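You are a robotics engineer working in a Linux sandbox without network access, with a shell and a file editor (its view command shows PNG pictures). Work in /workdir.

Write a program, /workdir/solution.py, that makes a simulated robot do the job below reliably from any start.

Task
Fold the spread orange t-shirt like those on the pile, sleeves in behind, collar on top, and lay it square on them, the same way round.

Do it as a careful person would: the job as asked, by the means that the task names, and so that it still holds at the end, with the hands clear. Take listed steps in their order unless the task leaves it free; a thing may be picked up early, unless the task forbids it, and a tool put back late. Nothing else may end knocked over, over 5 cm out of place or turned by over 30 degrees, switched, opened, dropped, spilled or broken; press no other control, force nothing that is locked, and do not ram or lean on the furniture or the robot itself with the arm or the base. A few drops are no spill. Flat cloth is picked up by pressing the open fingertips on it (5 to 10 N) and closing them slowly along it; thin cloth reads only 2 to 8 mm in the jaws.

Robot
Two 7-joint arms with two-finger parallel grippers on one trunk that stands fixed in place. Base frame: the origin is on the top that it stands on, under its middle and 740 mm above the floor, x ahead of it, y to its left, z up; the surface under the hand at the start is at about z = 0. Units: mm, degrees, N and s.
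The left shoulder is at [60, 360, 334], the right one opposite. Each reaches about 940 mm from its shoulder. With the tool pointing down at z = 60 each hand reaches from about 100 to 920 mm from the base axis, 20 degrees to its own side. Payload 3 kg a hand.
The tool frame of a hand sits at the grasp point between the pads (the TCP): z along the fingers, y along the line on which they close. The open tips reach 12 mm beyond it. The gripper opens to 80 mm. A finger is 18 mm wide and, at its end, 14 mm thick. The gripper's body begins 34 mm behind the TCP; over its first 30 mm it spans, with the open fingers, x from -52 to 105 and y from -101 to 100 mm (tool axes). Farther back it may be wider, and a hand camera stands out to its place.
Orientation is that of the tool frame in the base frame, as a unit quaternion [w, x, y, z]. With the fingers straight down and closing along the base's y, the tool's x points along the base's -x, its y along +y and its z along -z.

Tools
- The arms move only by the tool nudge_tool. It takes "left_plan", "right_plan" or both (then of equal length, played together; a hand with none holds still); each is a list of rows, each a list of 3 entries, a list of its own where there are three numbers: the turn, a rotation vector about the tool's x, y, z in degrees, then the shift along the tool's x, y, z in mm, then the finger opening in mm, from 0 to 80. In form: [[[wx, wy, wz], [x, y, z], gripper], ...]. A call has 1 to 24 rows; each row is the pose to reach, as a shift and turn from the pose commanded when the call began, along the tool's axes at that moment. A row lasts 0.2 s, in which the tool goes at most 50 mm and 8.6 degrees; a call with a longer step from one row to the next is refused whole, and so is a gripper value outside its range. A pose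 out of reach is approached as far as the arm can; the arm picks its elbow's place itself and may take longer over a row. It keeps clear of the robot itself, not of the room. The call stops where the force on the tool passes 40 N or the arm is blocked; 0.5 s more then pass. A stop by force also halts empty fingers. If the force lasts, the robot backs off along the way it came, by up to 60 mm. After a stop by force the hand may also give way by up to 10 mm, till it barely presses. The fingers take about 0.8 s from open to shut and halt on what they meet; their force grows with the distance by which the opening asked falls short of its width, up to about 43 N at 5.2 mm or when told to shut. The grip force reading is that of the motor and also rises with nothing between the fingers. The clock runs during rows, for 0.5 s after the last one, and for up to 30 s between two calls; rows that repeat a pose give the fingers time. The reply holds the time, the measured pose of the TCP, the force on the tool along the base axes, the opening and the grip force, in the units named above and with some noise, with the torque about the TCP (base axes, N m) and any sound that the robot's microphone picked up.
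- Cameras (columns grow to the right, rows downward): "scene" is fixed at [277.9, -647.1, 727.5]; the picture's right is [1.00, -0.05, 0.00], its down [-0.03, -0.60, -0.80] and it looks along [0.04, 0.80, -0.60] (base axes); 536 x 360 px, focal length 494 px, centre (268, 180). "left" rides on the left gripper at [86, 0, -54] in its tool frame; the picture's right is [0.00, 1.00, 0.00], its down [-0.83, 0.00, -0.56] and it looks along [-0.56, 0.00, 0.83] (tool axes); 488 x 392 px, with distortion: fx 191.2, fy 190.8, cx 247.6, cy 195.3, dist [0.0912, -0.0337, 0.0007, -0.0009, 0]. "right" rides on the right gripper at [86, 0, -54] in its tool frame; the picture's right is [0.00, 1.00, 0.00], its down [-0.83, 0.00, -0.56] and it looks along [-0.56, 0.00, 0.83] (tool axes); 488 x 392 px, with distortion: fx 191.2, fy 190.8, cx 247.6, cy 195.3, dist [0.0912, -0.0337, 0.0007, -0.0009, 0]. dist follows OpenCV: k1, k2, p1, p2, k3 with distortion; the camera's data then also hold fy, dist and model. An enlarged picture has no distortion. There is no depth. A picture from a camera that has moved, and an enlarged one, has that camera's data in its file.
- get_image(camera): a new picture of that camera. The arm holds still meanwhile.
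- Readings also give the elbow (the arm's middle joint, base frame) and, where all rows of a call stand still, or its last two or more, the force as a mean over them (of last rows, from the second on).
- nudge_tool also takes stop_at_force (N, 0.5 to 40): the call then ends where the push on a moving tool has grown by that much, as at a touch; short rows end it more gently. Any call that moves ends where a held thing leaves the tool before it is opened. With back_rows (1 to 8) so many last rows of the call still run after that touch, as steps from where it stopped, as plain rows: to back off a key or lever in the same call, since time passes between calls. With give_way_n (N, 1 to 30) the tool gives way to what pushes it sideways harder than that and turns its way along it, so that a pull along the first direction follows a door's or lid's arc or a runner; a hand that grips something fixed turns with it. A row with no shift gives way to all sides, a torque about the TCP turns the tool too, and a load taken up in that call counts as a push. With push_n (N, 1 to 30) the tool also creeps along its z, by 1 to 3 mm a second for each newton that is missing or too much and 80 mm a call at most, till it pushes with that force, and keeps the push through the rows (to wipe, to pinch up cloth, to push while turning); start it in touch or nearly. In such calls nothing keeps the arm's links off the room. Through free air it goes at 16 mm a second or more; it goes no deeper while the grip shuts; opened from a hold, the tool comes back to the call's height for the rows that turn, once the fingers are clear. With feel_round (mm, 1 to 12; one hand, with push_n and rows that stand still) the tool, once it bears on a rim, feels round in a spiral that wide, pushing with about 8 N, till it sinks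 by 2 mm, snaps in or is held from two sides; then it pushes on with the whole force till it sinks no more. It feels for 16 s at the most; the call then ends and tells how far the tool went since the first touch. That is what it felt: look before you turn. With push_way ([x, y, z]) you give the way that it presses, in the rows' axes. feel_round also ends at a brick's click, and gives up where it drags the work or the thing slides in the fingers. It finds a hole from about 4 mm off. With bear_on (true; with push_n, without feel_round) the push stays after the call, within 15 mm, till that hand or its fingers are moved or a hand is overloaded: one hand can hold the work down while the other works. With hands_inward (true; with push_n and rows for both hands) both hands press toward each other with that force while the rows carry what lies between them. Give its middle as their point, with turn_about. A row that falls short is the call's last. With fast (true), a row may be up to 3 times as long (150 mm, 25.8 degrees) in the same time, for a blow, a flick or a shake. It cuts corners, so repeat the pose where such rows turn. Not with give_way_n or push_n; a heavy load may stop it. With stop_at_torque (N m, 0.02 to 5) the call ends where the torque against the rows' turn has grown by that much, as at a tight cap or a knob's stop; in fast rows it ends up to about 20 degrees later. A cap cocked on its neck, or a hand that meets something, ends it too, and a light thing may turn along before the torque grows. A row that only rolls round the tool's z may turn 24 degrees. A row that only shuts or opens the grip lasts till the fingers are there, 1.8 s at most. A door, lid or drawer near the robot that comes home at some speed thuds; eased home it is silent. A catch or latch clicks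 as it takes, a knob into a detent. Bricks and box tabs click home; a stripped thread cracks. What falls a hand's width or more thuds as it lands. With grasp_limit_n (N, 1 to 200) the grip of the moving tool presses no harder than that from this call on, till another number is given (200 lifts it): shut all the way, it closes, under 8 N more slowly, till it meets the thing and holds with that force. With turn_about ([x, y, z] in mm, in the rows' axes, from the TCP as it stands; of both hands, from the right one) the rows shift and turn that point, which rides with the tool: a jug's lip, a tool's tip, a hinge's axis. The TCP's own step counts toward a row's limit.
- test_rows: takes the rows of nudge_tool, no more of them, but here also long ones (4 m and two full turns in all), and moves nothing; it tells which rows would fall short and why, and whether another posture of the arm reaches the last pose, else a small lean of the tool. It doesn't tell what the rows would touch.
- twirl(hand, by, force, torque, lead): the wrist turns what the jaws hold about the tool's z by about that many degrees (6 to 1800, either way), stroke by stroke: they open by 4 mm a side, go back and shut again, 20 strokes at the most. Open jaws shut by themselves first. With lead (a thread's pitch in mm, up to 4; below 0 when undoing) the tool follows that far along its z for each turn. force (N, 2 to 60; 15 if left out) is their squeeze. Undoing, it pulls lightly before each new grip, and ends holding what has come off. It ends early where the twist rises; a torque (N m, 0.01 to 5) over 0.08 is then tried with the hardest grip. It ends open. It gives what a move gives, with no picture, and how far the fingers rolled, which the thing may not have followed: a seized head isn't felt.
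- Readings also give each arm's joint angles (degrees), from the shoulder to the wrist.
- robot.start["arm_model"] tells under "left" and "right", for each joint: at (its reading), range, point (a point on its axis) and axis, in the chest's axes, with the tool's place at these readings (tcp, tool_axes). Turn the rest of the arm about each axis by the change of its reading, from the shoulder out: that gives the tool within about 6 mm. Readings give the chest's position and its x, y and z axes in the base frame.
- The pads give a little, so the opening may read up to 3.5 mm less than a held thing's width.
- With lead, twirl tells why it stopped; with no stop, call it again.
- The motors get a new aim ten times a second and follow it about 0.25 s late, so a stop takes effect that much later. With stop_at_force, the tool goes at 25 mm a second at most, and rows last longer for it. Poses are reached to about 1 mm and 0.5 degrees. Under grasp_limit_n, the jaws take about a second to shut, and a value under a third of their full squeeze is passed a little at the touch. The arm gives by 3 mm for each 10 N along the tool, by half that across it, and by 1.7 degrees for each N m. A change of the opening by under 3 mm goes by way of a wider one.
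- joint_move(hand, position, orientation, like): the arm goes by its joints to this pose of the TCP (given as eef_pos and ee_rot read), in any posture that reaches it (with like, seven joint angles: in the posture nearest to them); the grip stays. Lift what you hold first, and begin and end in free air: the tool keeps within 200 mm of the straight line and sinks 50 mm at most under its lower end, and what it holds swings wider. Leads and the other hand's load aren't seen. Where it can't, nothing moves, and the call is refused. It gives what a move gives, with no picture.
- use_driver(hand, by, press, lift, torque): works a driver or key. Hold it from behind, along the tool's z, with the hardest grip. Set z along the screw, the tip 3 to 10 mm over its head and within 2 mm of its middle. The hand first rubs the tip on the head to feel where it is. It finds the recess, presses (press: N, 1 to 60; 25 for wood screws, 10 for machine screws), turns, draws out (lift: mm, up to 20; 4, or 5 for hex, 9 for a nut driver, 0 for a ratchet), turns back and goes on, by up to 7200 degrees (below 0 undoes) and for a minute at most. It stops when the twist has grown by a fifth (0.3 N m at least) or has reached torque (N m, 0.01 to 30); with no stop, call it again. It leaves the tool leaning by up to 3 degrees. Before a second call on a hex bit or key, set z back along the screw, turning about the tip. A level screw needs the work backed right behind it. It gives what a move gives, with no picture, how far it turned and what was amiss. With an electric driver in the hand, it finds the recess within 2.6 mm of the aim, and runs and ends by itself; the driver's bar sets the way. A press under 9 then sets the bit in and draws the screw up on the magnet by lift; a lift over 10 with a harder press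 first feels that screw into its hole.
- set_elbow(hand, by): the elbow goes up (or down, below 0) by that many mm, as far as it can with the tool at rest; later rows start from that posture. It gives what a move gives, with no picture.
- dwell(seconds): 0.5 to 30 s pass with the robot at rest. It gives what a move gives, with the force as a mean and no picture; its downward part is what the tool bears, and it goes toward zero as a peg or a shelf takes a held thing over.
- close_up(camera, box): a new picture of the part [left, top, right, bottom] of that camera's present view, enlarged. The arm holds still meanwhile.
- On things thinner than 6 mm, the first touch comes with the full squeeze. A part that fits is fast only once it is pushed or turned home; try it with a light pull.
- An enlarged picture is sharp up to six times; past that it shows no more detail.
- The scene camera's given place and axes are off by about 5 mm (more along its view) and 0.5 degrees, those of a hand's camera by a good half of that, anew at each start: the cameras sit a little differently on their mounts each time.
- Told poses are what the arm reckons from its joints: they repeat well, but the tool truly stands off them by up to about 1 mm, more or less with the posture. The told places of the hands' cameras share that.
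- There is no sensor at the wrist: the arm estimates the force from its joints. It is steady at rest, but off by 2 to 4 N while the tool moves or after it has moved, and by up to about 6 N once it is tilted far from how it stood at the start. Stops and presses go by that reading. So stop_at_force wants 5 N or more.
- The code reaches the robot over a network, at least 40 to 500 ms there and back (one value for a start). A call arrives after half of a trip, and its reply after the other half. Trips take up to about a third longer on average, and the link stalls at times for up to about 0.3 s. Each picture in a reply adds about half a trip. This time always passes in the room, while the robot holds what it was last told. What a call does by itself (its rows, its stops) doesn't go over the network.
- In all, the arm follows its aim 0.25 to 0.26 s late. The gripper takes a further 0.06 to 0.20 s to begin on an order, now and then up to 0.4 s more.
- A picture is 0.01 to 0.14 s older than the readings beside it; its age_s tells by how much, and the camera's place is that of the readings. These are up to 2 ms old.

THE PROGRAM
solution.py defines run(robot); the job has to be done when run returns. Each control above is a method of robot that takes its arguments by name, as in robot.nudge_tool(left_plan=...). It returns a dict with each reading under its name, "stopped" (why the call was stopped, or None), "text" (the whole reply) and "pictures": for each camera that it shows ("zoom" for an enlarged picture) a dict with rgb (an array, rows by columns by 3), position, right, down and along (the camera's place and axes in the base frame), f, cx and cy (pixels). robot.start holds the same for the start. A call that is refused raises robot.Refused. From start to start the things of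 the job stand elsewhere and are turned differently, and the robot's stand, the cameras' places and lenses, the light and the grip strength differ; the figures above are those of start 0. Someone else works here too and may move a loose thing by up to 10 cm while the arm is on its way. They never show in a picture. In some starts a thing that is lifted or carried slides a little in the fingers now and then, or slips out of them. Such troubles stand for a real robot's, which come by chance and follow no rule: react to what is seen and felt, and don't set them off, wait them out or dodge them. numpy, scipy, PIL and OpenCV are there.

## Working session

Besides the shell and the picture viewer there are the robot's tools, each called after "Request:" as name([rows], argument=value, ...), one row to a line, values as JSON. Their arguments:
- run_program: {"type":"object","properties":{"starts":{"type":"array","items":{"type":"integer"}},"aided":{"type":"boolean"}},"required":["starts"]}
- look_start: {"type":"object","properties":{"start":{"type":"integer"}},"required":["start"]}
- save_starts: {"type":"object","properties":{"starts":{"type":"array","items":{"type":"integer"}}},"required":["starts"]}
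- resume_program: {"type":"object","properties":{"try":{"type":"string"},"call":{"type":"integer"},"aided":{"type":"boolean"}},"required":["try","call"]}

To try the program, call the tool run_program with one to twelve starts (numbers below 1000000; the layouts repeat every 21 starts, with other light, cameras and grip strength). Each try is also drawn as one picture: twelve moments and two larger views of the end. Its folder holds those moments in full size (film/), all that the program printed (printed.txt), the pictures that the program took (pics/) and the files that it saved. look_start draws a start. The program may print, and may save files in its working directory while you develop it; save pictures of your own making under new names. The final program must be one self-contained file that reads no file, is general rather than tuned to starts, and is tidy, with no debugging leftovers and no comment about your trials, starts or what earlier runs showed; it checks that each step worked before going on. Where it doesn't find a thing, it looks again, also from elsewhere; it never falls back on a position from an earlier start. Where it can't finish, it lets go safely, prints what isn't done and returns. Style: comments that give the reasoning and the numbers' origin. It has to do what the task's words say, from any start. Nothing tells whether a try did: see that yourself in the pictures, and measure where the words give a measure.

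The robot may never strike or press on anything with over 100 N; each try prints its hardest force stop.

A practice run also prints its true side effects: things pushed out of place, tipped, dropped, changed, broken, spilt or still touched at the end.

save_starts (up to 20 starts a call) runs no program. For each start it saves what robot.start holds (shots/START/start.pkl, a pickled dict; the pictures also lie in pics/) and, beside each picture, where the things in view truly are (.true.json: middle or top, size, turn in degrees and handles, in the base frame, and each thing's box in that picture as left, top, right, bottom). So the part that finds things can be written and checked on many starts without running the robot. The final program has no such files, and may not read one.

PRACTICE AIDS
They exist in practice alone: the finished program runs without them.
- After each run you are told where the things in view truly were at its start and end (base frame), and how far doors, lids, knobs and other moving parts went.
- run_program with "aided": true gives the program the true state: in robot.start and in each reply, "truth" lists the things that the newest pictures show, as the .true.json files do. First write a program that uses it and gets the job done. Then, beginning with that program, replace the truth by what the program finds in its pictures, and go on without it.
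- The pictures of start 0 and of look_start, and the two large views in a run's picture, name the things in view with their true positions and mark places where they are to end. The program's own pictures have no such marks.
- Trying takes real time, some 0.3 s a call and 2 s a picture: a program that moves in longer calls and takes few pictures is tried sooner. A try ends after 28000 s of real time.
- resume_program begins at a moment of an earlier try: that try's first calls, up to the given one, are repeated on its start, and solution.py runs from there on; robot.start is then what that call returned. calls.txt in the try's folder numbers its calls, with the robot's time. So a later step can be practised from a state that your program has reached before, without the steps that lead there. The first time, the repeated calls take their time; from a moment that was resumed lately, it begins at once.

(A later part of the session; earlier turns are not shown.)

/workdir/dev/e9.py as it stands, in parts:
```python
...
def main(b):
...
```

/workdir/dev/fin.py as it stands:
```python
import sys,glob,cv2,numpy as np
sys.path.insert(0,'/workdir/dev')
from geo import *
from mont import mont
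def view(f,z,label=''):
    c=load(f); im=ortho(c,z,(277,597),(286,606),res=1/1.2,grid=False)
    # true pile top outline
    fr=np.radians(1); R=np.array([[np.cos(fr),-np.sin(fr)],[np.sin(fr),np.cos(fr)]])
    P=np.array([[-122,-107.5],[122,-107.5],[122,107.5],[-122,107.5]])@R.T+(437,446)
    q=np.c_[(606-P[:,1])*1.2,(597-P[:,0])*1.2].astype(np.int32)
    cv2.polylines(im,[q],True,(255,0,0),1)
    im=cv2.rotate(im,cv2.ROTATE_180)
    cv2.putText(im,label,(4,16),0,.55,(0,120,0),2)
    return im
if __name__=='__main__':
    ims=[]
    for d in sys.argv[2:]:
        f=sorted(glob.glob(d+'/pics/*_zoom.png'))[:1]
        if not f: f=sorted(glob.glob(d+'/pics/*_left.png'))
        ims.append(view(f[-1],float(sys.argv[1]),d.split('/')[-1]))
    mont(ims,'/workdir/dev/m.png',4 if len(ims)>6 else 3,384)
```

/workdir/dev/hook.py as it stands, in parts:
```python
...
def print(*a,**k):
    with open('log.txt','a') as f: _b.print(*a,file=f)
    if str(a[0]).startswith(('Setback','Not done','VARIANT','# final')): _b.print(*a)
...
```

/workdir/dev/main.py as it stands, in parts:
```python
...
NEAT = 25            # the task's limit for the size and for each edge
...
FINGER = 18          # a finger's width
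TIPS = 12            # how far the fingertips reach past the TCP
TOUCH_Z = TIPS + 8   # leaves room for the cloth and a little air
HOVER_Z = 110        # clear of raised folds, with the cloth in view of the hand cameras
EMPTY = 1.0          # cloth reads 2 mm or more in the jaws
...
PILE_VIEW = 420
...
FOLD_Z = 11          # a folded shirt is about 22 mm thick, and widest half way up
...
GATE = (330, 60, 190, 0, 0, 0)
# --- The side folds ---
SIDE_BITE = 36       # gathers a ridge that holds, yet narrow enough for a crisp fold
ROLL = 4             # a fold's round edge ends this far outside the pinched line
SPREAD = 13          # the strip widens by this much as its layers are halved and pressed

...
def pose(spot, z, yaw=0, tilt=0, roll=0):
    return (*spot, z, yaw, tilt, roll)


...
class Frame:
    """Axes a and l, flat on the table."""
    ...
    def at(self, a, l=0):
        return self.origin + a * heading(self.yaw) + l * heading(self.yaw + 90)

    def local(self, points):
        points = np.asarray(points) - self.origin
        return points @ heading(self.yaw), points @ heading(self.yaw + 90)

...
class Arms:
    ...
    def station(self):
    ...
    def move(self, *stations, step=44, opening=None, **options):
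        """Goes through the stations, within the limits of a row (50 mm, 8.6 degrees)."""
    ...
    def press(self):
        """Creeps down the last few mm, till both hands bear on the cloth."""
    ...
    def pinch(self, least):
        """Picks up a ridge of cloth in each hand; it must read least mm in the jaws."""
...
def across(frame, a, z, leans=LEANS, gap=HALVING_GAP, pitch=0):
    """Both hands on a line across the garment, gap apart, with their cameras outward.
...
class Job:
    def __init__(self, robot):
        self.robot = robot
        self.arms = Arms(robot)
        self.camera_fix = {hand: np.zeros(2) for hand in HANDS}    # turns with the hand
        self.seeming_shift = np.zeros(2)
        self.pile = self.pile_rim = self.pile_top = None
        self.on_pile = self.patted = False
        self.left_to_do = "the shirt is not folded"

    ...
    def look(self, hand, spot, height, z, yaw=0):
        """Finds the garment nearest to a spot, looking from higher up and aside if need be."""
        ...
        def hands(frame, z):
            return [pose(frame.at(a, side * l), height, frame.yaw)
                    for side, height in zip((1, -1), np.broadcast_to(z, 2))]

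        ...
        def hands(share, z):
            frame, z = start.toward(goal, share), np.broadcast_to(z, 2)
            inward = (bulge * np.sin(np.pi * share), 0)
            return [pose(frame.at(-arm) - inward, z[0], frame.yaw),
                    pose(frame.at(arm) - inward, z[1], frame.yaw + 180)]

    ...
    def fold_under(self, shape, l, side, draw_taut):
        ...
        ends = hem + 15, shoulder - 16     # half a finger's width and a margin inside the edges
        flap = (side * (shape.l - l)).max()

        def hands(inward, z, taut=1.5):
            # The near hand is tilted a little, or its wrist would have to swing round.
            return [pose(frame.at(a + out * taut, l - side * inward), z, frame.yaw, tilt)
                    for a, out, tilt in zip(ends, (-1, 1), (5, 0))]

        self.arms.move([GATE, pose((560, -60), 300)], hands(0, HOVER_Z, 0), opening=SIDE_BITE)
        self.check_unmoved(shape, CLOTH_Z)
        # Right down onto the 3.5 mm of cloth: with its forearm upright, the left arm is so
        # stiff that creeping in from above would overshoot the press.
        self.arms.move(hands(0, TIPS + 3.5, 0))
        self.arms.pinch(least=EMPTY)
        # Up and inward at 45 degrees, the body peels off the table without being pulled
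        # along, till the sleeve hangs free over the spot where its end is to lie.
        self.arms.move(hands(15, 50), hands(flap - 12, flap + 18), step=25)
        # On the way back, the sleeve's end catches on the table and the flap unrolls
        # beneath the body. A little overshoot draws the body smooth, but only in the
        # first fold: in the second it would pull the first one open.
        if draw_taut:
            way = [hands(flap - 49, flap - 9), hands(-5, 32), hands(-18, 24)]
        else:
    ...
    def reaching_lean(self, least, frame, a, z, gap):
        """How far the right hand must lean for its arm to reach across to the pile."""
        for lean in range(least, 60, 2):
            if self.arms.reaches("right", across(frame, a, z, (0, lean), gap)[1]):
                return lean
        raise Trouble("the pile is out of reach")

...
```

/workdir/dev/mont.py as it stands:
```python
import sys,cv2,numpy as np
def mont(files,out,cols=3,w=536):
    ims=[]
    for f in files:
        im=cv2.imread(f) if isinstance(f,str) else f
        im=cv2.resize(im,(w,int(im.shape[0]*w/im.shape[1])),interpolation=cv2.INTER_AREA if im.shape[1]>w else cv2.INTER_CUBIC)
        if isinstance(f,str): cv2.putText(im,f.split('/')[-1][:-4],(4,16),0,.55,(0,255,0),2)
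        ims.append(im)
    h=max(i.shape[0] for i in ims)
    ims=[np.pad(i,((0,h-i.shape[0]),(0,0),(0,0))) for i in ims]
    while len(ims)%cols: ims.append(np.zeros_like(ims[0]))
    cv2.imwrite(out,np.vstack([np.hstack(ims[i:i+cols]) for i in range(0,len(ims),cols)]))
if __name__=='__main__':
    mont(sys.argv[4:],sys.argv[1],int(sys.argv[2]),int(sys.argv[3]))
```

View /workdir/dev/m.png

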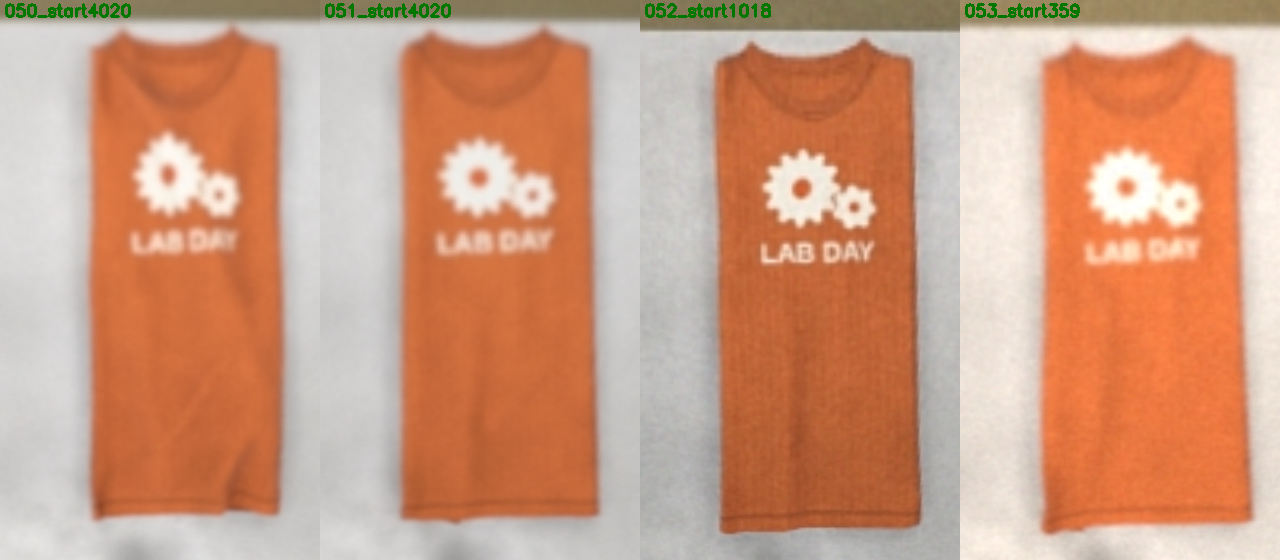

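```bash
cd /workdir && cp dev/main.py dev/final_v8.py && python3 - <<'E'
p='dev/main.py'; s=open(p).read()
def rep(a,b):
    global s
    assert s.count(a)==1,a
    s=s.replace(a,b)
rep('''SIDE_BITE = 36       # gathers a ridge that holds, yet narrow enough for a crisp fold
''','''SIDE_BITE = 36       # gathers a ridge that holds, yet narrow enough for a crisp fold
SIDE_HOLD = 2.5      # the shirt's front alone reads about 2 mm, with its back 3 mm or more
''')
rep('''        self.seeming_shift = np.zeros(2)
        self.pile = self.pile_rim''','''        self.seeming_shift = np.zeros(2)
        self.side_bite = SIDE_BITE
        self.pile = self.pile_rim''')
rep('''        self.arms.move([GATE, pose((560, -60), 300)], hands(0, HOVER_Z, 0), opening=SIDE_BITE)
''','''        self.arms.move([GATE, pose((560, -60), 300)], hands(0, HOVER_Z, 0),
                       opening=self.side_bite)
''')
rep('''        self.arms.pinch(least=EMPTY)
''','''        # A back that is not held would sag out of the open hem and crumple under the fold.
        try:
            self.arms.pinch(least=SIDE_HOLD)
        except Trouble:
            self.side_bite += 8    # a ridge 4 mm taller takes the back up with it
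            raise
''')
open(p,'w').write(s)
E
diff dev/final_v8.py dev/main.py; cp dev/main.py solution.py; python3 -c "import ast;ast.parse(open('solution.py').read())"
```

```text
69a70
> SIDE_HOLD = 2.5      # the shirt's front alone reads about 2 mm, with its back 3 mm or more
403a405
>         self.side_bite = SIDE_BITE
523c525,526
<         self.arms.move([GATE, pose((560, -60), 300)], hands(0, HOVER_Z, 0), opening=SIDE_BITE)
---
>         self.arms.move([GATE, pose((560, -60), 300)], hands(0, HOVER_Z, 0),
>                        opening=self.side_bite)
528c531,536
<         self.arms.pinch(least=EMPTY)
---
>         # A back that is not held would sag out of the open hem and crumple under the fold.
>         try:
>             self.arms.pinch(least=SIDE_HOLD)
>         except Trouble:
>             self.side_bite += 8    # a ridge 4 mm taller takes the back up with it
>             raise
```

Request:
run_program(starts=[4020,5000,5001,5002,5003,5004,5005,5006,5007,5008,5009,5010])

```text
start 4020: the program ran to its end; ended at 183 s after 99 calls; force stops 0; side effects: none; picture: runs/054_start4020/film.png
truly, at the start (base frame, mm): spread orange t-shirt middle [302.0, -63.0, 2.0], its own corners (two of the hem, then the upper outer ends) [[60.0, 143.0, 2.0], [27.0, -220.0, 3.0], [403.0, -348.0, 3.0], [454.0, 199.0, 3.0]], the middle of its top edge [525.0, -84.0, 2.0], 100% lying open
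truly, at the end (base frame, mm): spread orange t-shirt middle [447.0, 449.0, 53.0], its own corners (two of the hem, then the upper outer ends) [[320.0, 419.0, 52.0], [316.0, 508.0, 52.0], [409.0, 421.0, 52.0], [396.0, 474.0, 51.0]], the middle of its top edge [333.0, 453.0, 53.0], 29% lying open; folded orange t-shirt middle [437.0, 446.0, 31.0], turned 91.0 degrees; folded orange t-shirt middle [440.0, 442.0, 10.0], turned 89.0 degrees
The shirt lies folded on the pile.

start 5000: the program ran to its end; ended at 182 s after 100 calls; force stops 0; side effects: none; picture: runs/054_start5000/film.png
truly, at the start (base frame, mm): spread orange t-shirt middle [322.0, -18.0, 2.0], its own corners (two of the hem, then the upper outer ends) [[46.0, 138.0, 2.0], [81.0, -225.0, 3.0], [475.0, -279.0, 3.0], [421.0, 267.0, 3.0]], the middle of its top edge [545.0, 4.0, 2.0], 100% lying open
truly, at the end (base frame, mm): spread orange t-shirt middle [448.0, 446.0, 53.0], its own corners (two of the hem, then the upper outer ends) [[317.0, 393.0, 49.0], [321.0, 477.0, 50.0], [392.0, 449.0, 48.0], [412.0, 492.0, 55.0]], the middle of its top edge [334.0, 432.0, 56.0], 27% lying open; folded orange t-shirt middle [437.0, 446.0, 31.0], turned 91.0 degrees; folded orange t-shirt middle [440.0, 442.0, 10.0], turned 89.0 degrees
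The shirt lies folded on the pile.

start 5001: the program ran to its end; ended at 206 s after 99 calls; force stops 0; side effects: none; picture: runs/054_start5001/film.png
truly, at the start (base frame, mm): spread orange t-shirt middle [376.0, -28.0, 2.0], its own corners (two of the hem, then the upper outer ends) [[99.0, 126.0, 2.0], [137.0, -237.0, 3.0], [531.0, -288.0, 3.0], [473.0, 258.0, 3.0]], the middle of its top edge [599.0, -5.0, 2.0], 100% lying open; folded orange t-shirt middle [437.0, 446.0, 31.0], turned 91.0 degrees; folded orange t-shirt middle [440.0, 442.0, 10.0], turned 89.0 degrees
truly, at the end (base frame, mm): spread orange t-shirt middle [447.0, 447.0, 52.0], its own corners (two of the hem, then the upper outer ends) [[322.0, 376.0, 54.0], [319.0, 478.0, 53.0], [398.0, 424.0, 46.0], [410.0, 478.0, 55.0]], the middle of its top edge [334.0, 453.0, 52.0], 28% lying open; folded orange t-shirt middle [438.0, 446.0, 31.0], turned 92.0 degrees; folded orange t-shirt middle [440.0, 442.0, 10.0], turned 89.0 degrees
The shirt lies folded on the pile.

start 5002: the program ran to its end; ended at 196 s after 101 calls; force stops 0; side effects: none; picture: runs/054_start5002/film.png
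truly, at the start (base frame, mm): spread orange t-shirt middle [319.0, -55.0, 2.0], its own corners (two of the hem, then the upper outer ends) [[50.0, 112.0, 2.0], [70.0, -252.0, 3.0], [461.0, -322.0, 3.0], [430.0, 226.0, 3.0]], the middle of its top edge [543.0, -43.0, 2.0], 100% lying open; folded orange t-shirt middle [437.0, 446.0, 31.0], turned 91.0 degrees; folded orange t-shirt middle [440.0, 442.0, 10.0], turned 89.0 degrees
truly, at the end (base frame, mm): spread orange t-shirt middle [448.0, 447.0, 52.0], its own corners (two of the hem, then the upper outer ends) [[323.0, 386.0, 57.0], [323.0, 480.0, 53.0], [399.0, 412.0, 47.0], [409.0, 486.0, 55.0]], the middle of its top edge [335.0, 451.0, 52.0], 27% lying open; folded orange t-shirt middle [437.0, 446.0, 31.0], turned 91.0 degrees; folded orange t-shirt middle [440.0, 442.0, 10.0], turned 89.0 degrees
The shirt lies folded on the pile.

start 5003: the program ran to its end; ended at 178 s after 100 calls; force stops 0; side effects: none; picture: runs/054_start5003/film.png
truly, at the start (base frame, mm): spread orange t-shirt middle [366.0, -11.0, 2.0], its own corners (two of the hem, then the upper outer ends) [[80.0, 128.0, 2.0], [139.0, -232.0, 3.0], [535.0, -261.0, 3.0], [447.0, 281.0, 3.0]], the middle of its top edge [587.0, 25.0, 2.0], 100% lying open; folded orange t-shirt middle [437.0, 446.0, 31.0], turned 91.0 degrees; folded orange t-shirt middle [440.0, 442.0, 10.0], turned 89.0 degrees
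truly, at the end (base frame, mm): spread orange t-shirt middle [447.0, 447.0, 52.0], its own corners (two of the hem, then the upper outer ends) [[316.0, 404.0, 52.0], [322.0, 493.0, 52.0], [396.0, 460.0, 48.0], [409.0, 487.0, 57.0]], the middle of its top edge [334.0, 435.0, 58.0], 28% lying open; folded orange t-shirt middle [438.0, 447.0, 31.0], turned 91.0 degrees; folded orange t-shirt middle [440.0, 443.0, 10.0], turned 88.0 degrees
The shirt lies folded on the pile.

start 5004: the program ran to its end; ended at 192 s after 107 calls; force stops 0; side effects: none; picture: runs/054_start5004/film.png
truly, at the start (base frame, mm): spread orange t-shirt middle [311.0, -55.0, 2.0], its own corners (two of the hem, then the upper outer ends) [[57.0, 135.0, 2.0], [46.0, -229.0, 3.0], [429.0, -334.0, 3.0], [446.0, 215.0, 3.0]], the middle of its top edge [535.0, -62.0, 2.0], 100% lying open; folded orange t-shirt middle [437.0, 446.0, 31.0], turned 91.0 degrees; folded orange t-shirt middle [440.0, 442.0, 10.0], turned 89.0 degrees
truly, at the end (base frame, mm): spread orange t-shirt middle [444.0, 449.0, 52.0], its own corners (two of the hem, then the upper outer ends) [[314.0, 377.0, 57.0], [318.0, 490.0, 53.0], [409.0, 418.0, 46.0], [399.0, 484.0, 54.0]], the middle of its top edge [330.0, 459.0, 48.0], 28% lying open; folded orange t-shirt middle [438.0, 445.0, 31.0], turned 91.0 degrees; folded orange t-shirt middle [441.0, 441.0, 10.0], turned 89.0 degrees
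Setback: a pinch holds too little cloth.
The shirt lies folded on the pile.

start 5005: the program ran to its end; ended at 172 s after 96 calls; force stops 0; side effects: none; picture: runs/054_start5005/film.png
truly, at the start (base frame, mm): spread orange t-shirt middle [366.0, -12.0, 2.0], its own corners (two of the hem, then the upper outer ends) [[98.0, 158.0, 2.0], [115.0, -206.0, 3.0], [506.0, -280.0, 3.0], [480.0, 268.0, 3.0]], the middle of its top edge [590.0, -1.0, 2.0], 100% lying open
truly, at the end (base frame, mm): spread orange t-shirt middle [443.0, 448.0, 52.0], its own corners (two of the hem, then the upper outer ends) [[314.0, 380.0, 50.0], [318.0, 481.0, 52.0], [399.0, 443.0, 47.0], [402.0, 476.0, 56.0]], the middle of its top edge [329.0, 455.0, 50.0], 28% lying open; folded orange t-shirt middle [437.0, 446.0, 31.0], turned 91.0 degrees; folded orange t-shirt middle [440.0, 442.0, 10.0], turned 89.0 degrees
The shirt lies folded on the pile.

start 5006: the program ran to its end; ended at 201 s after 101 calls; force stops 0; side effects: none; picture: runs/054_start5006/film.png
truly, at the start (base frame, mm): spread orange t-shirt middle [307.0, -22.0, 2.0], its own corners (two of the hem, then the upper outer ends) [[49.0, 162.0, 2.0], [46.0, -203.0, 3.0], [432.0, -297.0, 3.0], [436.0, 251.0, 3.0]], the middle of its top edge [531.0, -24.0, 2.0], 100% lying open; folded orange t-shirt middle [437.0, 446.0, 31.0], turned 91.0 degrees
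truly, at the end (base frame, mm): spread orange t-shirt middle [448.0, 448.0, 52.0], its own corners (two of the hem, then the upper outer ends) [[323.0, 373.0, 52.0], [320.0, 487.0, 52.0], [394.0, 428.0, 47.0], [411.0, 473.0, 54.0]], the middle of its top edge [334.0, 453.0, 48.0], 28% lying open; folded orange t-shirt middle [438.0, 447.0, 31.0], turned 91.0 degrees; folded orange t-shirt middle [441.0, 443.0, 10.0], turned 88.0 degrees
The shirt lies folded on the pile.

start 5007: the program ran to its end; ended at 183 s after 103 calls; force stops 0; side effects: none; picture: runs/054_start5007/film.png
truly, at the start (base frame, mm): spread orange t-shirt middle [302.0, -63.0, 2.0], its own corners (two of the hem, then the upper outer ends) [[60.0, 143.0, 2.0], [27.0, -220.0, 3.0], [403.0, -348.0, 3.0], [454.0, 199.0, 3.0]], the middle of its top edge [525.0, -84.0, 2.0], 100% lying open; folded orange t-shirt middle [437.0, 446.0, 31.0], turned 91.0 degrees; folded orange t-shirt middle [440.0, 442.0, 10.0], turned 89.0 degrees
truly, at the end (base frame, mm): spread orange t-shirt middle [446.0, 447.0, 52.0], its own corners (two of the hem, then the upper outer ends) [[317.0, 391.0, 50.0], [323.0, 473.0, 52.0], [395.0, 418.0, 56.0], [407.0, 485.0, 55.0]], the middle of its top edge [332.0, 446.0, 52.0], 27% lying open
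The shirt lies folded on the pile.

start 5008: the program ran to its end; ended at 179 s after 101 calls; force stops 1, the hardest at 40 N; side effects: none; picture: runs/054_start5008/film.png
truly, at the start (base frame, mm): spread orange t-shirt middle [343.0, -13.0, 2.0], its own corners (two of the hem, then the upper outer ends) [[75.0, 157.0, 2.0], [93.0, -207.0, 3.0], [483.0, -280.0, 3.0], [456.0, 268.0, 3.0]], the middle of its top edge [567.0, -2.0, 2.0], 100% lying open; folded orange t-shirt middle [437.0, 446.0, 31.0], turned 91.0 degrees; folded orange t-shirt middle [440.0, 442.0, 10.0], turned 89.0 degrees
truly, at the end (base frame, mm): spread orange t-shirt middle [448.0, 447.0, 52.0], its own corners (two of the hem, then the upper outer ends) [[322.0, 397.0, 52.0], [321.0, 487.0, 53.0], [401.0, 435.0, 47.0], [395.0, 460.0, 54.0]], the middle of its top edge [333.0, 455.0, 53.0], 28% lying open
The shirt lies folded on the pile.

start 5009: the program ran to its end; ended at 176 s after 98 calls; force stops 0; side effects: none; picture: runs/054_start5009/film.png
truly, at the start (base frame, mm): spread orange t-shirt middle [295.0, -31.0, 2.0], its own corners (two of the hem, then the upper outer ends) [[40.0, 157.0, 2.0], [31.0, -207.0, 3.0], [415.0, -309.0, 3.0], [428.0, 240.0, 3.0]], the middle of its top edge [519.0, -37.0, 2.0], 100% lying open; folded orange t-shirt middle [437.0, 446.0, 31.0], turned 91.0 degrees; folded orange t-shirt middle [440.0, 442.0, 10.0], turned 89.0 degrees
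truly, at the end (base frame, mm): spread orange t-shirt middle [446.0, 445.0, 53.0], its own corners (two of the hem, then the upper outer ends) [[322.0, 375.0, 51.0], [322.0, 481.0, 52.0], [388.0, 443.0, 47.0], [403.0, 446.0, 58.0]], the middle of its top edge [331.0, 452.0, 53.0], 28% lying open; folded orange t-shirt middle [437.0, 446.0, 31.0], turned 91.0 degrees; folded orange t-shirt middle [440.0, 442.0, 10.0], turned 89.0 degrees
The shirt lies folded on the pile.

start 5010: the program ran to its end; ended at 163 s after 89 calls; force stops 0; side effects: none; picture: runs/054_start5010/film.png
truly, at the start (base frame, mm): spread orange t-shirt middle [354.0, 7.0, 2.0], its own corners (two of the hem, then the upper outer ends) [[77.0, 162.0, 2.0], [114.0, -201.0, 3.0], [508.0, -253.0, 3.0], [452.0, 293.0, 3.0]], the middle of its top edge [577.0, 30.0, 2.0], 100% lying open; folded orange t-shirt middle [437.0, 446.0, 31.0], turned 91.0 degrees; folded orange t-shirt middle [440.0, 442.0, 10.0], turned 89.0 degrees
truly, at the end (base frame, mm): spread orange t-shirt middle [446.0, 446.0, 53.0], its own corners (two of the hem, then the upper outer ends) [[316.0, 395.0, 50.0], [322.0, 464.0, 52.0], [398.0, 429.0, 46.0], [409.0, 489.0, 55.0]], the middle of its top edge [331.0, 451.0, 55.0], 26% lying open
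The shirt lies folded on the pile.
```

```bash
cd /workdir && cat dev/meas.py; python3 dev/meas.py runs/054_start*; grep -n -i "stop" runs/054_start5008/calls.txt; sed -n 25,50p runs/054_start5008/calls.txt | tr '\n' ';'; echo; sed -n 25,62p runs/054_start5004/calls.txt | tr '\n' ';'; python3 dev/fin.py 60 runs/054_start*
```

```text
"""measure end state vs true pile box (244 x 215 at 437,446, turned 1 deg) from last left picture"""
import sys,glob,cv2,numpy as np
sys.path.insert(0,'/workdir/dev')
from geo import *
for d in sys.argv[1:]:
    f=sorted(glob.glob(d+'/pics/*_left.png'))[-1]
    c=load(f); res=0.5
    im=ortho(c,52,(277,597),(286,606),res=res,grid=False).astype(np.float32)
    s=(im[...,2]-im[...,1])/(im.sum(2)+20)
    m=(cv2.GaussianBlur(s,(0,0),1)>0.125).astype(np.uint8)
    ct=max(cv2.findContours(m,cv2.RETR_EXTERNAL,cv2.CHAIN_APPROX_NONE)[0],key=cv2.contourArea)[:,0].astype(float)
    P=np.c_[597-ct[:,1]*res,606-ct[:,0]*res]-(437,446)
    t=np.radians(1); x=P@[np.cos(t),np.sin(t)]; y=P@[-np.sin(t),np.cos(t)]
    w=[np.ptp(y[abs(x-a)<1.5]) for a in (-85,-40,0,40,100)]
    r=cv2.minAreaRect(np.c_[x,y].astype(np.float32))
    print(d[-3:],f'size {np.ptp(x):.0f} x {np.ptp(y):.0f} (d {np.ptp(x)-244:+.0f} {np.ptp(y)-215:+.0f}) out: collar {-122-x.min():+.0f} fold {x.max()-122:+.0f} -y {-107.5-y.min():+.0f} +y {y.max()-107.5:+.0f}','widths',np.round(w).astype(int),'minrect',np.round(r[1]),round(r[2],1))
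020 size 253 x 229 (d +9 +14) out: collar +4 fold +5 -y -0 +y +14 widths [215 226 221 210 204] minrect [229. 251.] 87.1
000 size 244 x 209 (d +0 -6) out: collar -3 fold +4 -y -3 +y -3 widths [200 208 209 204 197] minrect [243. 210.] 0.9
001 size 247 x 219 (d +3 +4) out: collar -4 fold +7 -y +2 +y +1 widths [210 214 211 206 198] minrect [247. 219.] 0.6
002 size 245 x 226 (d +1 +11) out: collar +0 fold +0 -y +5 +y +6 widths [217 219 215 209 195] minrect [226. 244.] 89.5
003 size 247 x 214 (d +3 -1) out: collar -1 fold +4 -y +2 +y -3 widths [209 212 214 210 198] minrect [247. 214.] 0.0
004 size 248 x 220 (d +4 +5) out: collar +2 fold +2 -y +2 +y +4 widths [215 216 216 208 200] minrect [221. 246.] 89.0
005 size 245 x 221 (d +1 +6) out: collar +0 fold +1 -y +4 +y +2 widths [218 217 214 207 195] minrect [245. 221.] 0.1
006 size 245 x 233 (d +1 +18) out: collar +0 fold +1 -y +6 +y +12 widths [225 227 222 213 199] minrect [244. 233.] 1.0
007 size 248 x 221 (d +4 +6) out: collar -2 fold +7 -y +6 +y +1 widths [208 217 221 216 204] minrect [247. 221.] 1.0
008 size 251 x 225 (d +7 +10) out: collar -4 fold +10 -y +0 +y +10 widths [216 223 222 216 213] minrect [225. 250.] 89.5
009 size 248 x 224 (d +4 +9) out: collar -1 fold +4 -y +3 +y +6 widths [220 222 216 210 203] minrect [224. 248.] 89.8
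010 size 248 x 218 (d +4 +3) out: collar +2 fold +2 -y +1 +y +2 widths [217 215 206 199 191] minrect [218. 248.] 89.5
25 45.4 s nudge_tool;26 45.6 s get_image;27 49.3 s nudge_tool;28 49.4 s get_image;29 50.8 s nudge_tool;30 52.0 s nudge_tool;31 57.6 s nudge_tool;32 60.5 s nudge_tool;33 64.3 s nudge_tool;34 65.4 s nudge_tool;35 66.4 s nudge_tool;36 69.7 s nudge_tool;37 69.9 s get_image;38 73.0 s nudge_tool;39 73.1 s get_image;40 74.7 s nudge_tool;41 75.9 s nudge_tool;42 77.8 s nudge_tool;43 78.6 s nudge_tool;44 81.5 s nudge_tool;45 84.9 s nudge_tool;46 86.1 s nudge_tool;47 87.1 s nudge_tool;48 90.3 s nudge_tool;49 90.5 s get_image;50 93.8 s nudge_tool;
25 42.3 s nudge_tool;26 45.3 s nudge_tool;27 45.4 s get_image;28 49.1 s nudge_tool;29 49.2 s get_image;30 50.6 s nudge_tool;31 51.8 s nudge_tool;32 53.6 s nudge_tool;33 57.2 s nudge_tool;34 61.5 s nudge_tool;35 67.1 s nudge_tool;36 68.3 s nudge_tool;37 71.5 s nudge_tool;38 71.6 s get_image;39 75.5 s nudge_tool;40 75.6 s get_image;41 76.9 s nudge_tool;42 78.1 s nudge_tool;43 80.2 s nudge_tool;44 81.4 s nudge_tool;45 82.2 s nudge_tool;46 83.3 s nudge_tool;47 86.4 s nudge_tool;48 86.5 s get_image;49 89.9 s nudge_tool;50 90.0 s get_image;51 91.5 s nudge_tool;52 92.7 s nudge_tool;53 95.5 s nudge_tool;54 98.9 s nudge_tool;55 102.3 s nudge_tool;56 103.7 s nudge_tool;57 104.8 s nudge_tool;58 108.0 s nudge_tool;59 108.1 s get_image;60 111.6 s nudge_tool;61 114.8 s nudge_tool;62 114.9 s get_image;
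```

View /workdir/dev/m.png

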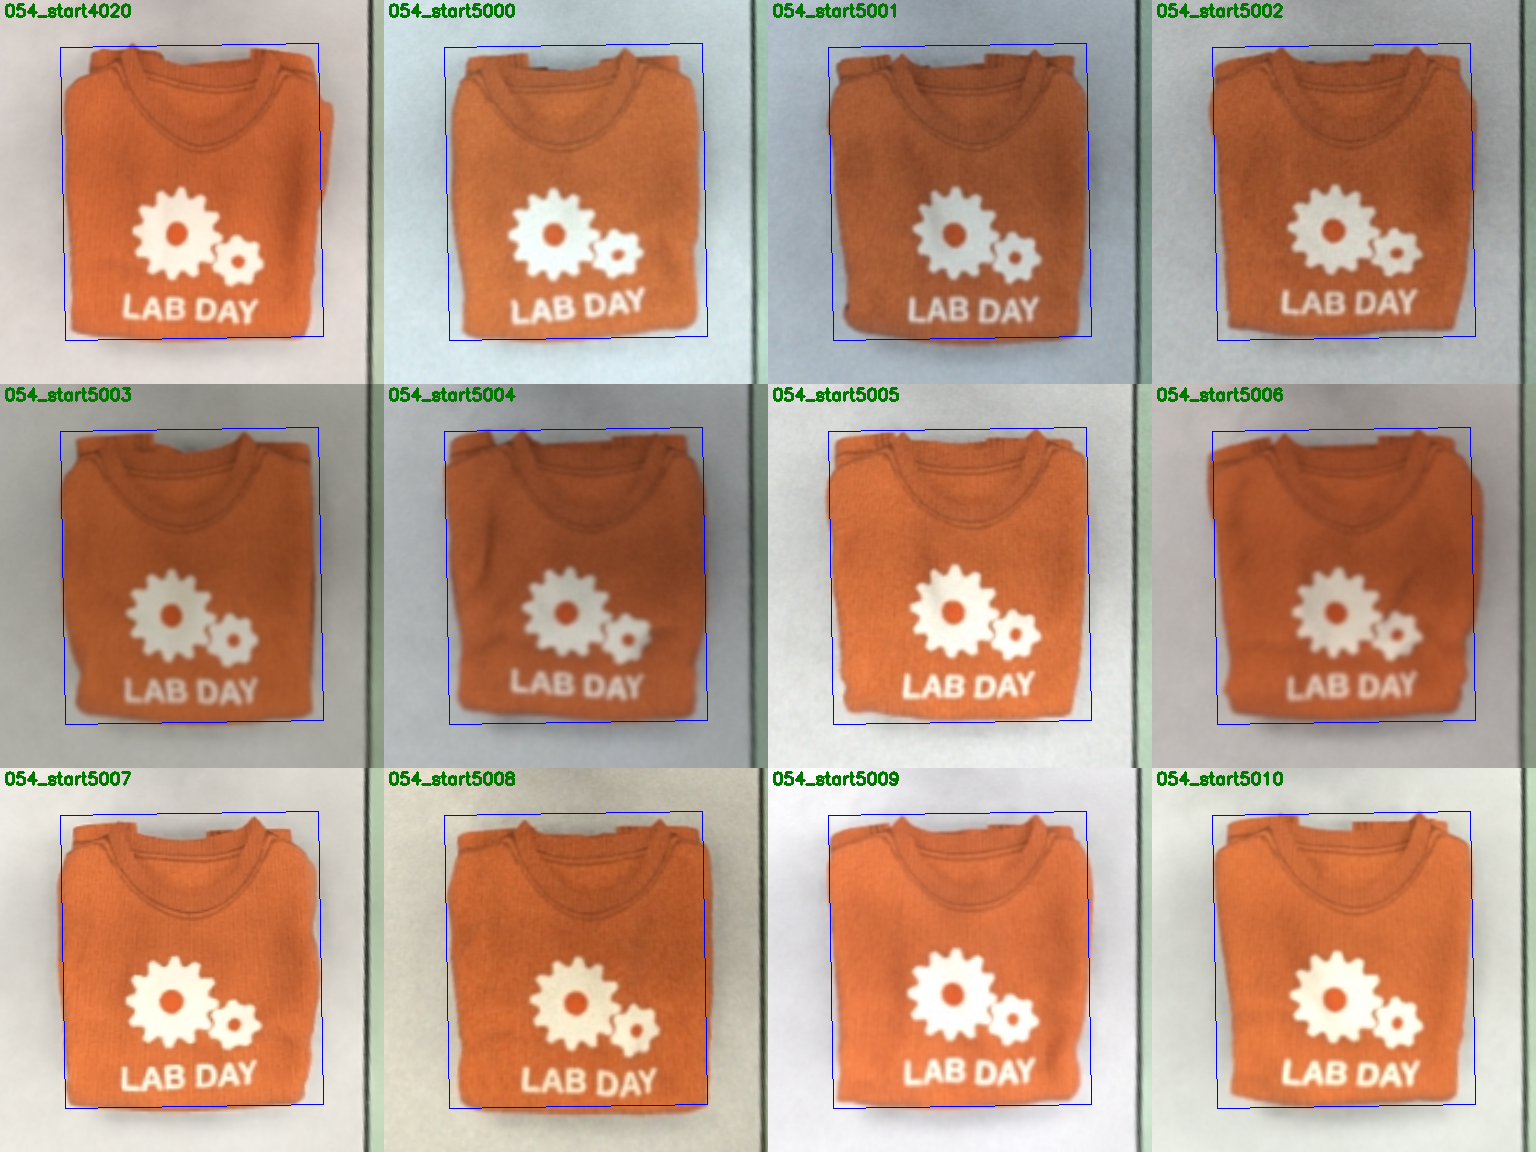

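```bash
cd /workdir && python3 - <<'E'
import sys; sys.path.insert(0,'dev')
from fin import view
from mont import mont
import glob,cv2
ims=[]
for d in ['054_start4020','054_start5006','054_start5008']:
    fs=sorted(glob.glob(f'runs/{d}/pics/*_left.png'))
    ims+= [view(fs[-2],56,d+' before'),view(fs[-1],56,d+' after')]
    film=cv2.imread(f'runs/{d}/film.png'); ims.append(film[760:960,400:620])
    print(sorted(glob.glob(f'runs/{d}/film/*'))[-3:])
mont(ims,'dev/m.png',3,480)
E
```

```text
['runs/054_start4020/film/09_142s.png', 'runs/054_start4020/film/10_169s.png', 'runs/054_start4020/film/11_183s.png']
['runs/054_start5006/film/09_153s.png', 'runs/054_start5006/film/10_186s.png', 'runs/054_start5006/film/11_201s.png']
['runs/054_start5008/film/09_142s.png', 'runs/054_start5008/film/10_169s.png', 'runs/054_start5008/film/11_179s.png']
```

View /workdir/dev/m.png

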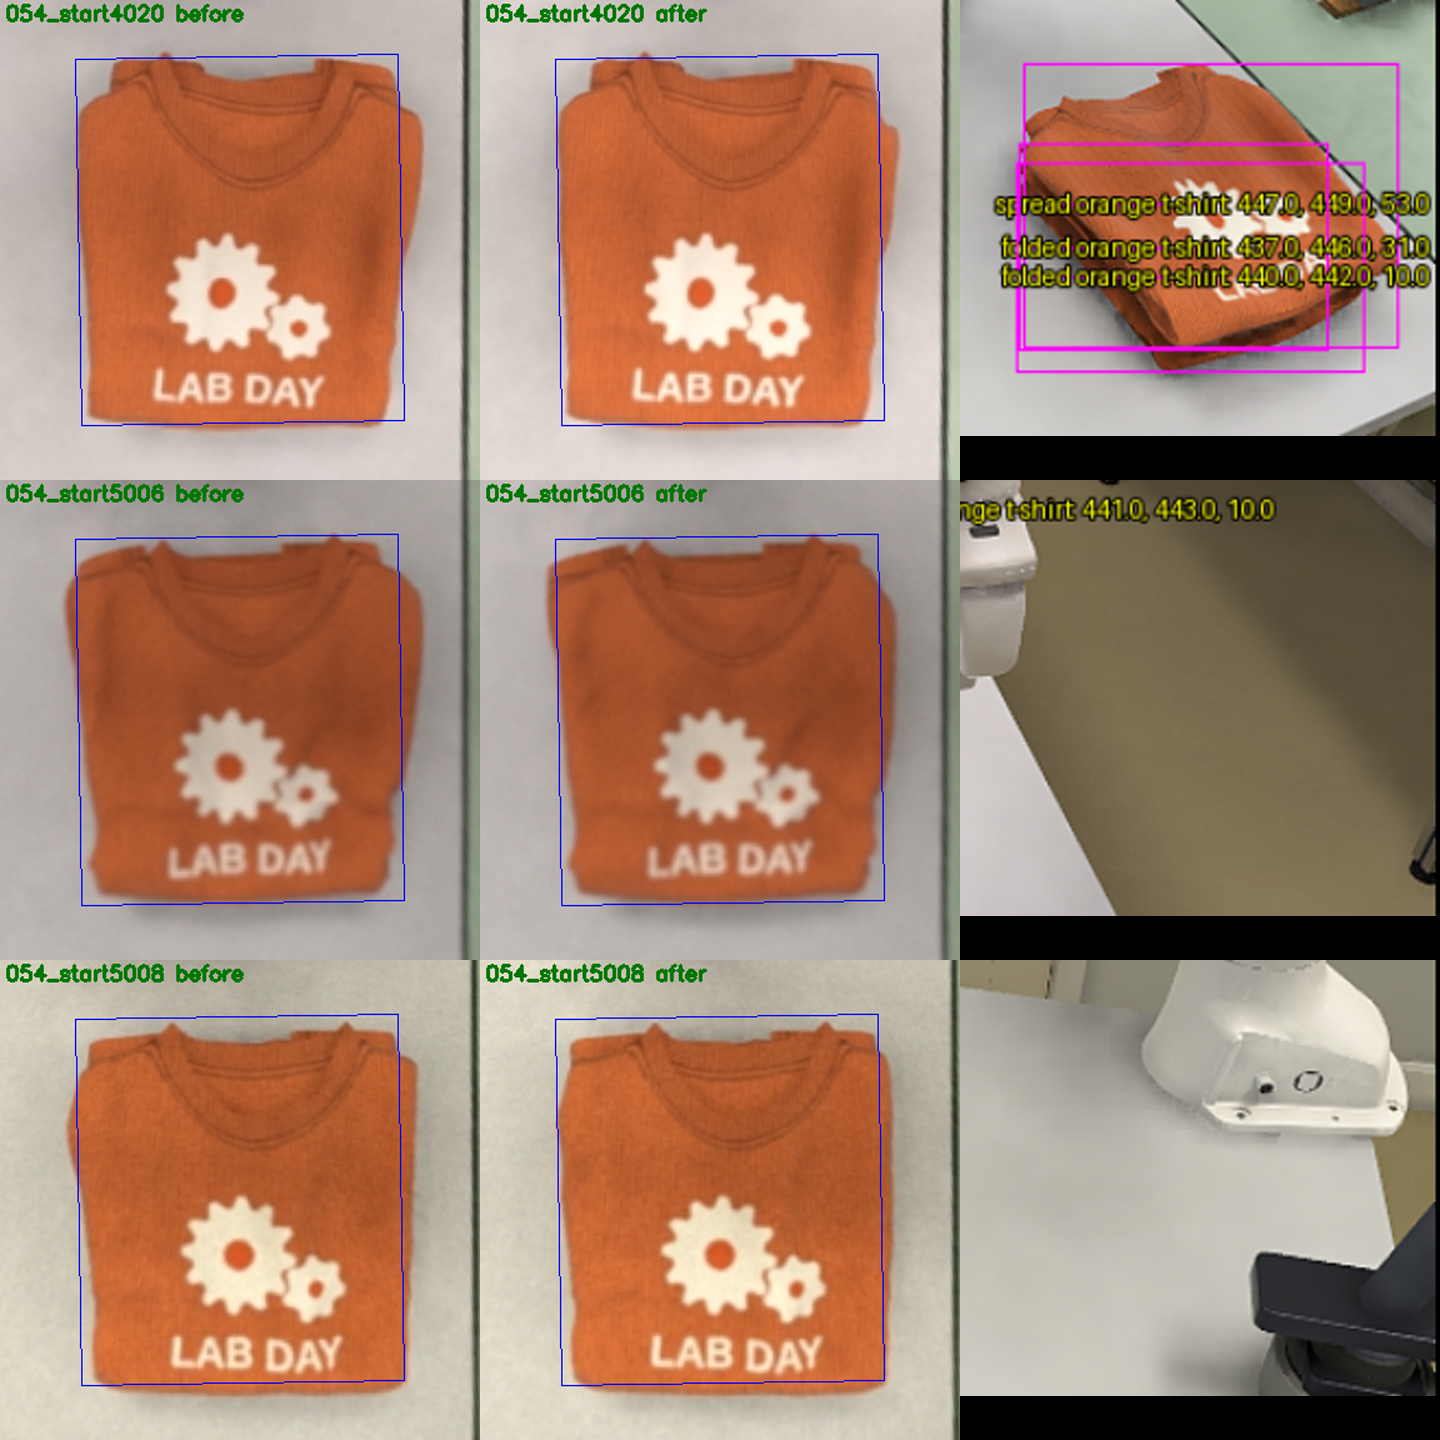

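```bash
cd /workdir && for d in 4020 5006 5008; do grep -n get_image runs/054_start$d/calls.txt | tail -2; done; cat > dev/e12.py <<'E'


class Stub: pass
def dev_run(robot):
    J = Job(robot); A = J.arms
    P = Stub(); P.length = 244; P.l = np.array([-107.5, 107.5]); P.frame = Frame(Frame(np.array([437., 446.]), -179).at(-122), -179)
    P.centre = lambda: Frame(np.array([437., 446.]), -179)
    J.pile, J.pile_rim, J.pile_top = P, 33, 40
    def measure(tag):
        g = J.look('left', np.array([437., 446.]), PILE_VIEW, 52)
        a, l = P.frame.local(g.outline)
        _b.print(tag, '+y', round(-107.5 - l.min(), 1), 'at', round(244 - a[l.argmin()]), '-y', round(l.max() - 107.5, 1), 'at', round(244 - a[l.argmax()]))
        return a, l
    for v in VARIANTS:
        a_, l_ = measure('before')
        pile, top = J.pile, J.pile_top
        frame = Frame(pile.frame.at(0, (pile.l.min() + pile.l.max()) / 2), pile.frame.yaw)
        a, flush = pile.length - v['a'], np.ptp(pile.l) + FINGER
        inside, outside, above = -30, NEAT + 10, top + 70
        leans = 0, J.reaching_lean(0, frame, a, top + TIPS - 10, flush + 2 * inside)
        def hands(aside, z): return across(frame, a, z, leans, flush + 2 * aside)
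        ways_in = [pose(frame.at(a - 100, side * 200), 250, side * 45) for side in (-1, 1)]
        A.move(ways_in, hands(inside, above), opening=v['open'])
        A.move(hands(inside, top + TOUCH_Z + FOLD_Z), step=20)
        A.press()
        z = A.station()[:, 2].mean() - 5
        _b.print('lean', leans, 'pressed', A.station()[:, 2])
        A.move(hands(inside, above), hands(outside, above), hands(outside, z + v['way'][0][1]), step=30)
        A.move(*[hands(s, z + dz) for s, dz in v['way']], step=6)
        robot.close_up(camera='scene', box=[290, 120, 440, 220]); robot.get_image(camera='left')
        A.move(hands(outside, z + v['way'][-1][1]), hands(outside, above), ways_in, step=30)
    measure('after')
E
(cat dev/main.py dev/hook.py dev/e12.py; echo "VARIANTS=[dict(a=66,open=26,way=[(4,-12),(-2,-4),(-6,0)])]") > solution.py
```

```text
89:89 163.1 s get_image
99:99 182.5 s get_image
91:91 179.4 s get_image
101:101 200.7 s get_image
89:89 154.7 s get_image
101:101 178.8 s get_image
```

Request:
resume_program(try="054_start4020", call=89)

```text
start 4020: the program ran to its end; ended at 187 s after 16 calls; force stops 0; side effects: none; picture: runs/055_start4020/film.png
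truly, at the start (base frame, mm): spread orange t-shirt middle [302.0, -63.0, 2.0], its own corners (two of the hem, then the upper outer ends) [[60.0, 143.0, 2.0], [27.0, -220.0, 3.0], [403.0, -348.0, 3.0], [454.0, 199.0, 3.0]], the middle of its top edge [525.0, -84.0, 2.0], 100% lying open
truly, at the end (base frame, mm): spread orange t-shirt middle [447.0, 449.0, 53.0], its own corners (two of the hem, then the upper outer ends) [[320.0, 419.0, 52.0], [316.0, 508.0, 52.0], [409.0, 421.0, 52.0], [397.0, 474.0, 51.0]], the middle of its top edge [333.0, 453.0, 53.0], 29% lying open; folded orange t-shirt middle [437.0, 446.0, 31.0], turned 91.0 degrees; folded orange t-shirt middle [440.0, 442.0, 10.0], turned 89.0 degrees
before +y 16.7 at 57 -y 1.0 at 90
lean (0, 0) pressed [62.4 61. ]
after +y 13.6 at 58 -y 1.3 at 109
```

Request:
resume_program(try="054_start5006", call=91)

```text
start 5006: the program ran to its end; ended at 206 s after 15 calls; force stops 0; side effects: none; picture: runs/056_start5006/film.png
truly, at the start (base frame, mm): spread orange t-shirt middle [307.0, -22.0, 2.0], its own corners (two of the hem, then the upper outer ends) [[49.0, 162.0, 2.0], [46.0, -203.0, 3.0], [432.0, -297.0, 3.0], [436.0, 251.0, 3.0]], the middle of its top edge [531.0, -24.0, 2.0], 100% lying open; folded orange t-shirt middle [437.0, 446.0, 31.0], turned 91.0 degrees
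truly, at the end (base frame, mm): spread orange t-shirt middle [447.0, 448.0, 52.0], its own corners (two of the hem, then the upper outer ends) [[322.0, 372.0, 52.0], [320.0, 486.0, 52.0], [394.0, 427.0, 47.0], [410.0, 472.0, 54.0]], the middle of its top edge [333.0, 452.0, 48.0], 29% lying open; folded orange t-shirt middle [437.0, 446.0, 31.0], turned 91.0 degrees; folded orange t-shirt middle [440.0, 442.0, 10.0], turned 89.0 degrees
before +y 16.7 at 54 -y 8.2 at 44
lean (0, 0) pressed [61.9 62.7]
after +y 14.4 at 73 -y 6.4 at 58
```

```bash
cd /workdir && cp dev/main.py solution.py && python3 - <<'E'
import sys; sys.path.insert(0,'dev')
from fin import view
from mont import mont
import glob,cv2
ims=[]
for d in ['055_start4020','056_start5006']:
    fs=sorted(glob.glob(f'runs/{d}/pics/*_left.png'))
    ims+= [sorted(glob.glob(f'runs/{d}/pics/*_zoom.png'))[-1],fs[-2],view(fs[-1],56,d+' after')]
mont(ims,'dev/m.png',3,500)
E
```

```text
(no output)
```

View /workdir/dev/m.png

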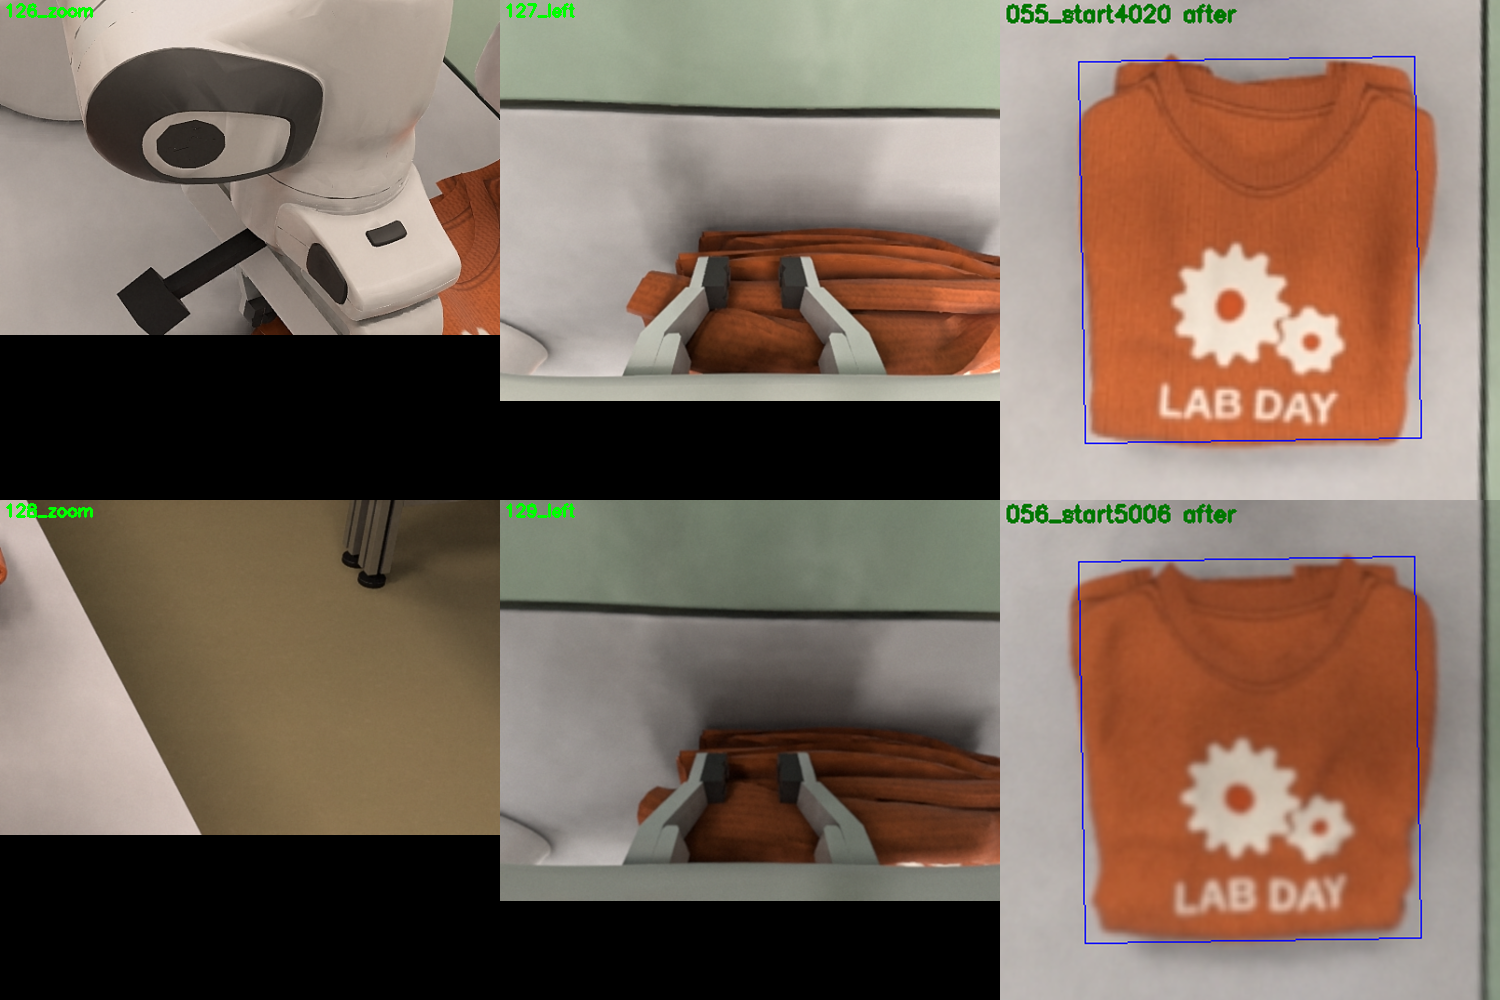

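```bash
cd /workdir && python3 - <<'E'
s=open('dev/e12.py').read()
s=s.replace("A.move(*[hands(s, z + dz) for s, dz in v['way']], step=6)",
"A.move(*[[hands(s, z + dz)[0], hands(v.get('other', s), z + dz)[1]] for s, dz in v['way']], step=6)")
s=s.replace("robot.close_up(camera='scene', box=[290, 120, 440, 220]); robot.get_image(camera='left')","pass")
open('dev/e12.py','w').write(s)
E
(cat dev/main.py dev/hook.py dev/e12.py; echo "VARIANTS=[dict(a=62,open=44,other=-6,way=[(30,0),(-16,0)]),dict(a=62,open=44,other=-6,way=[(30,0),(-26,0)])]") > solution.py
```

```text
(no output)
```

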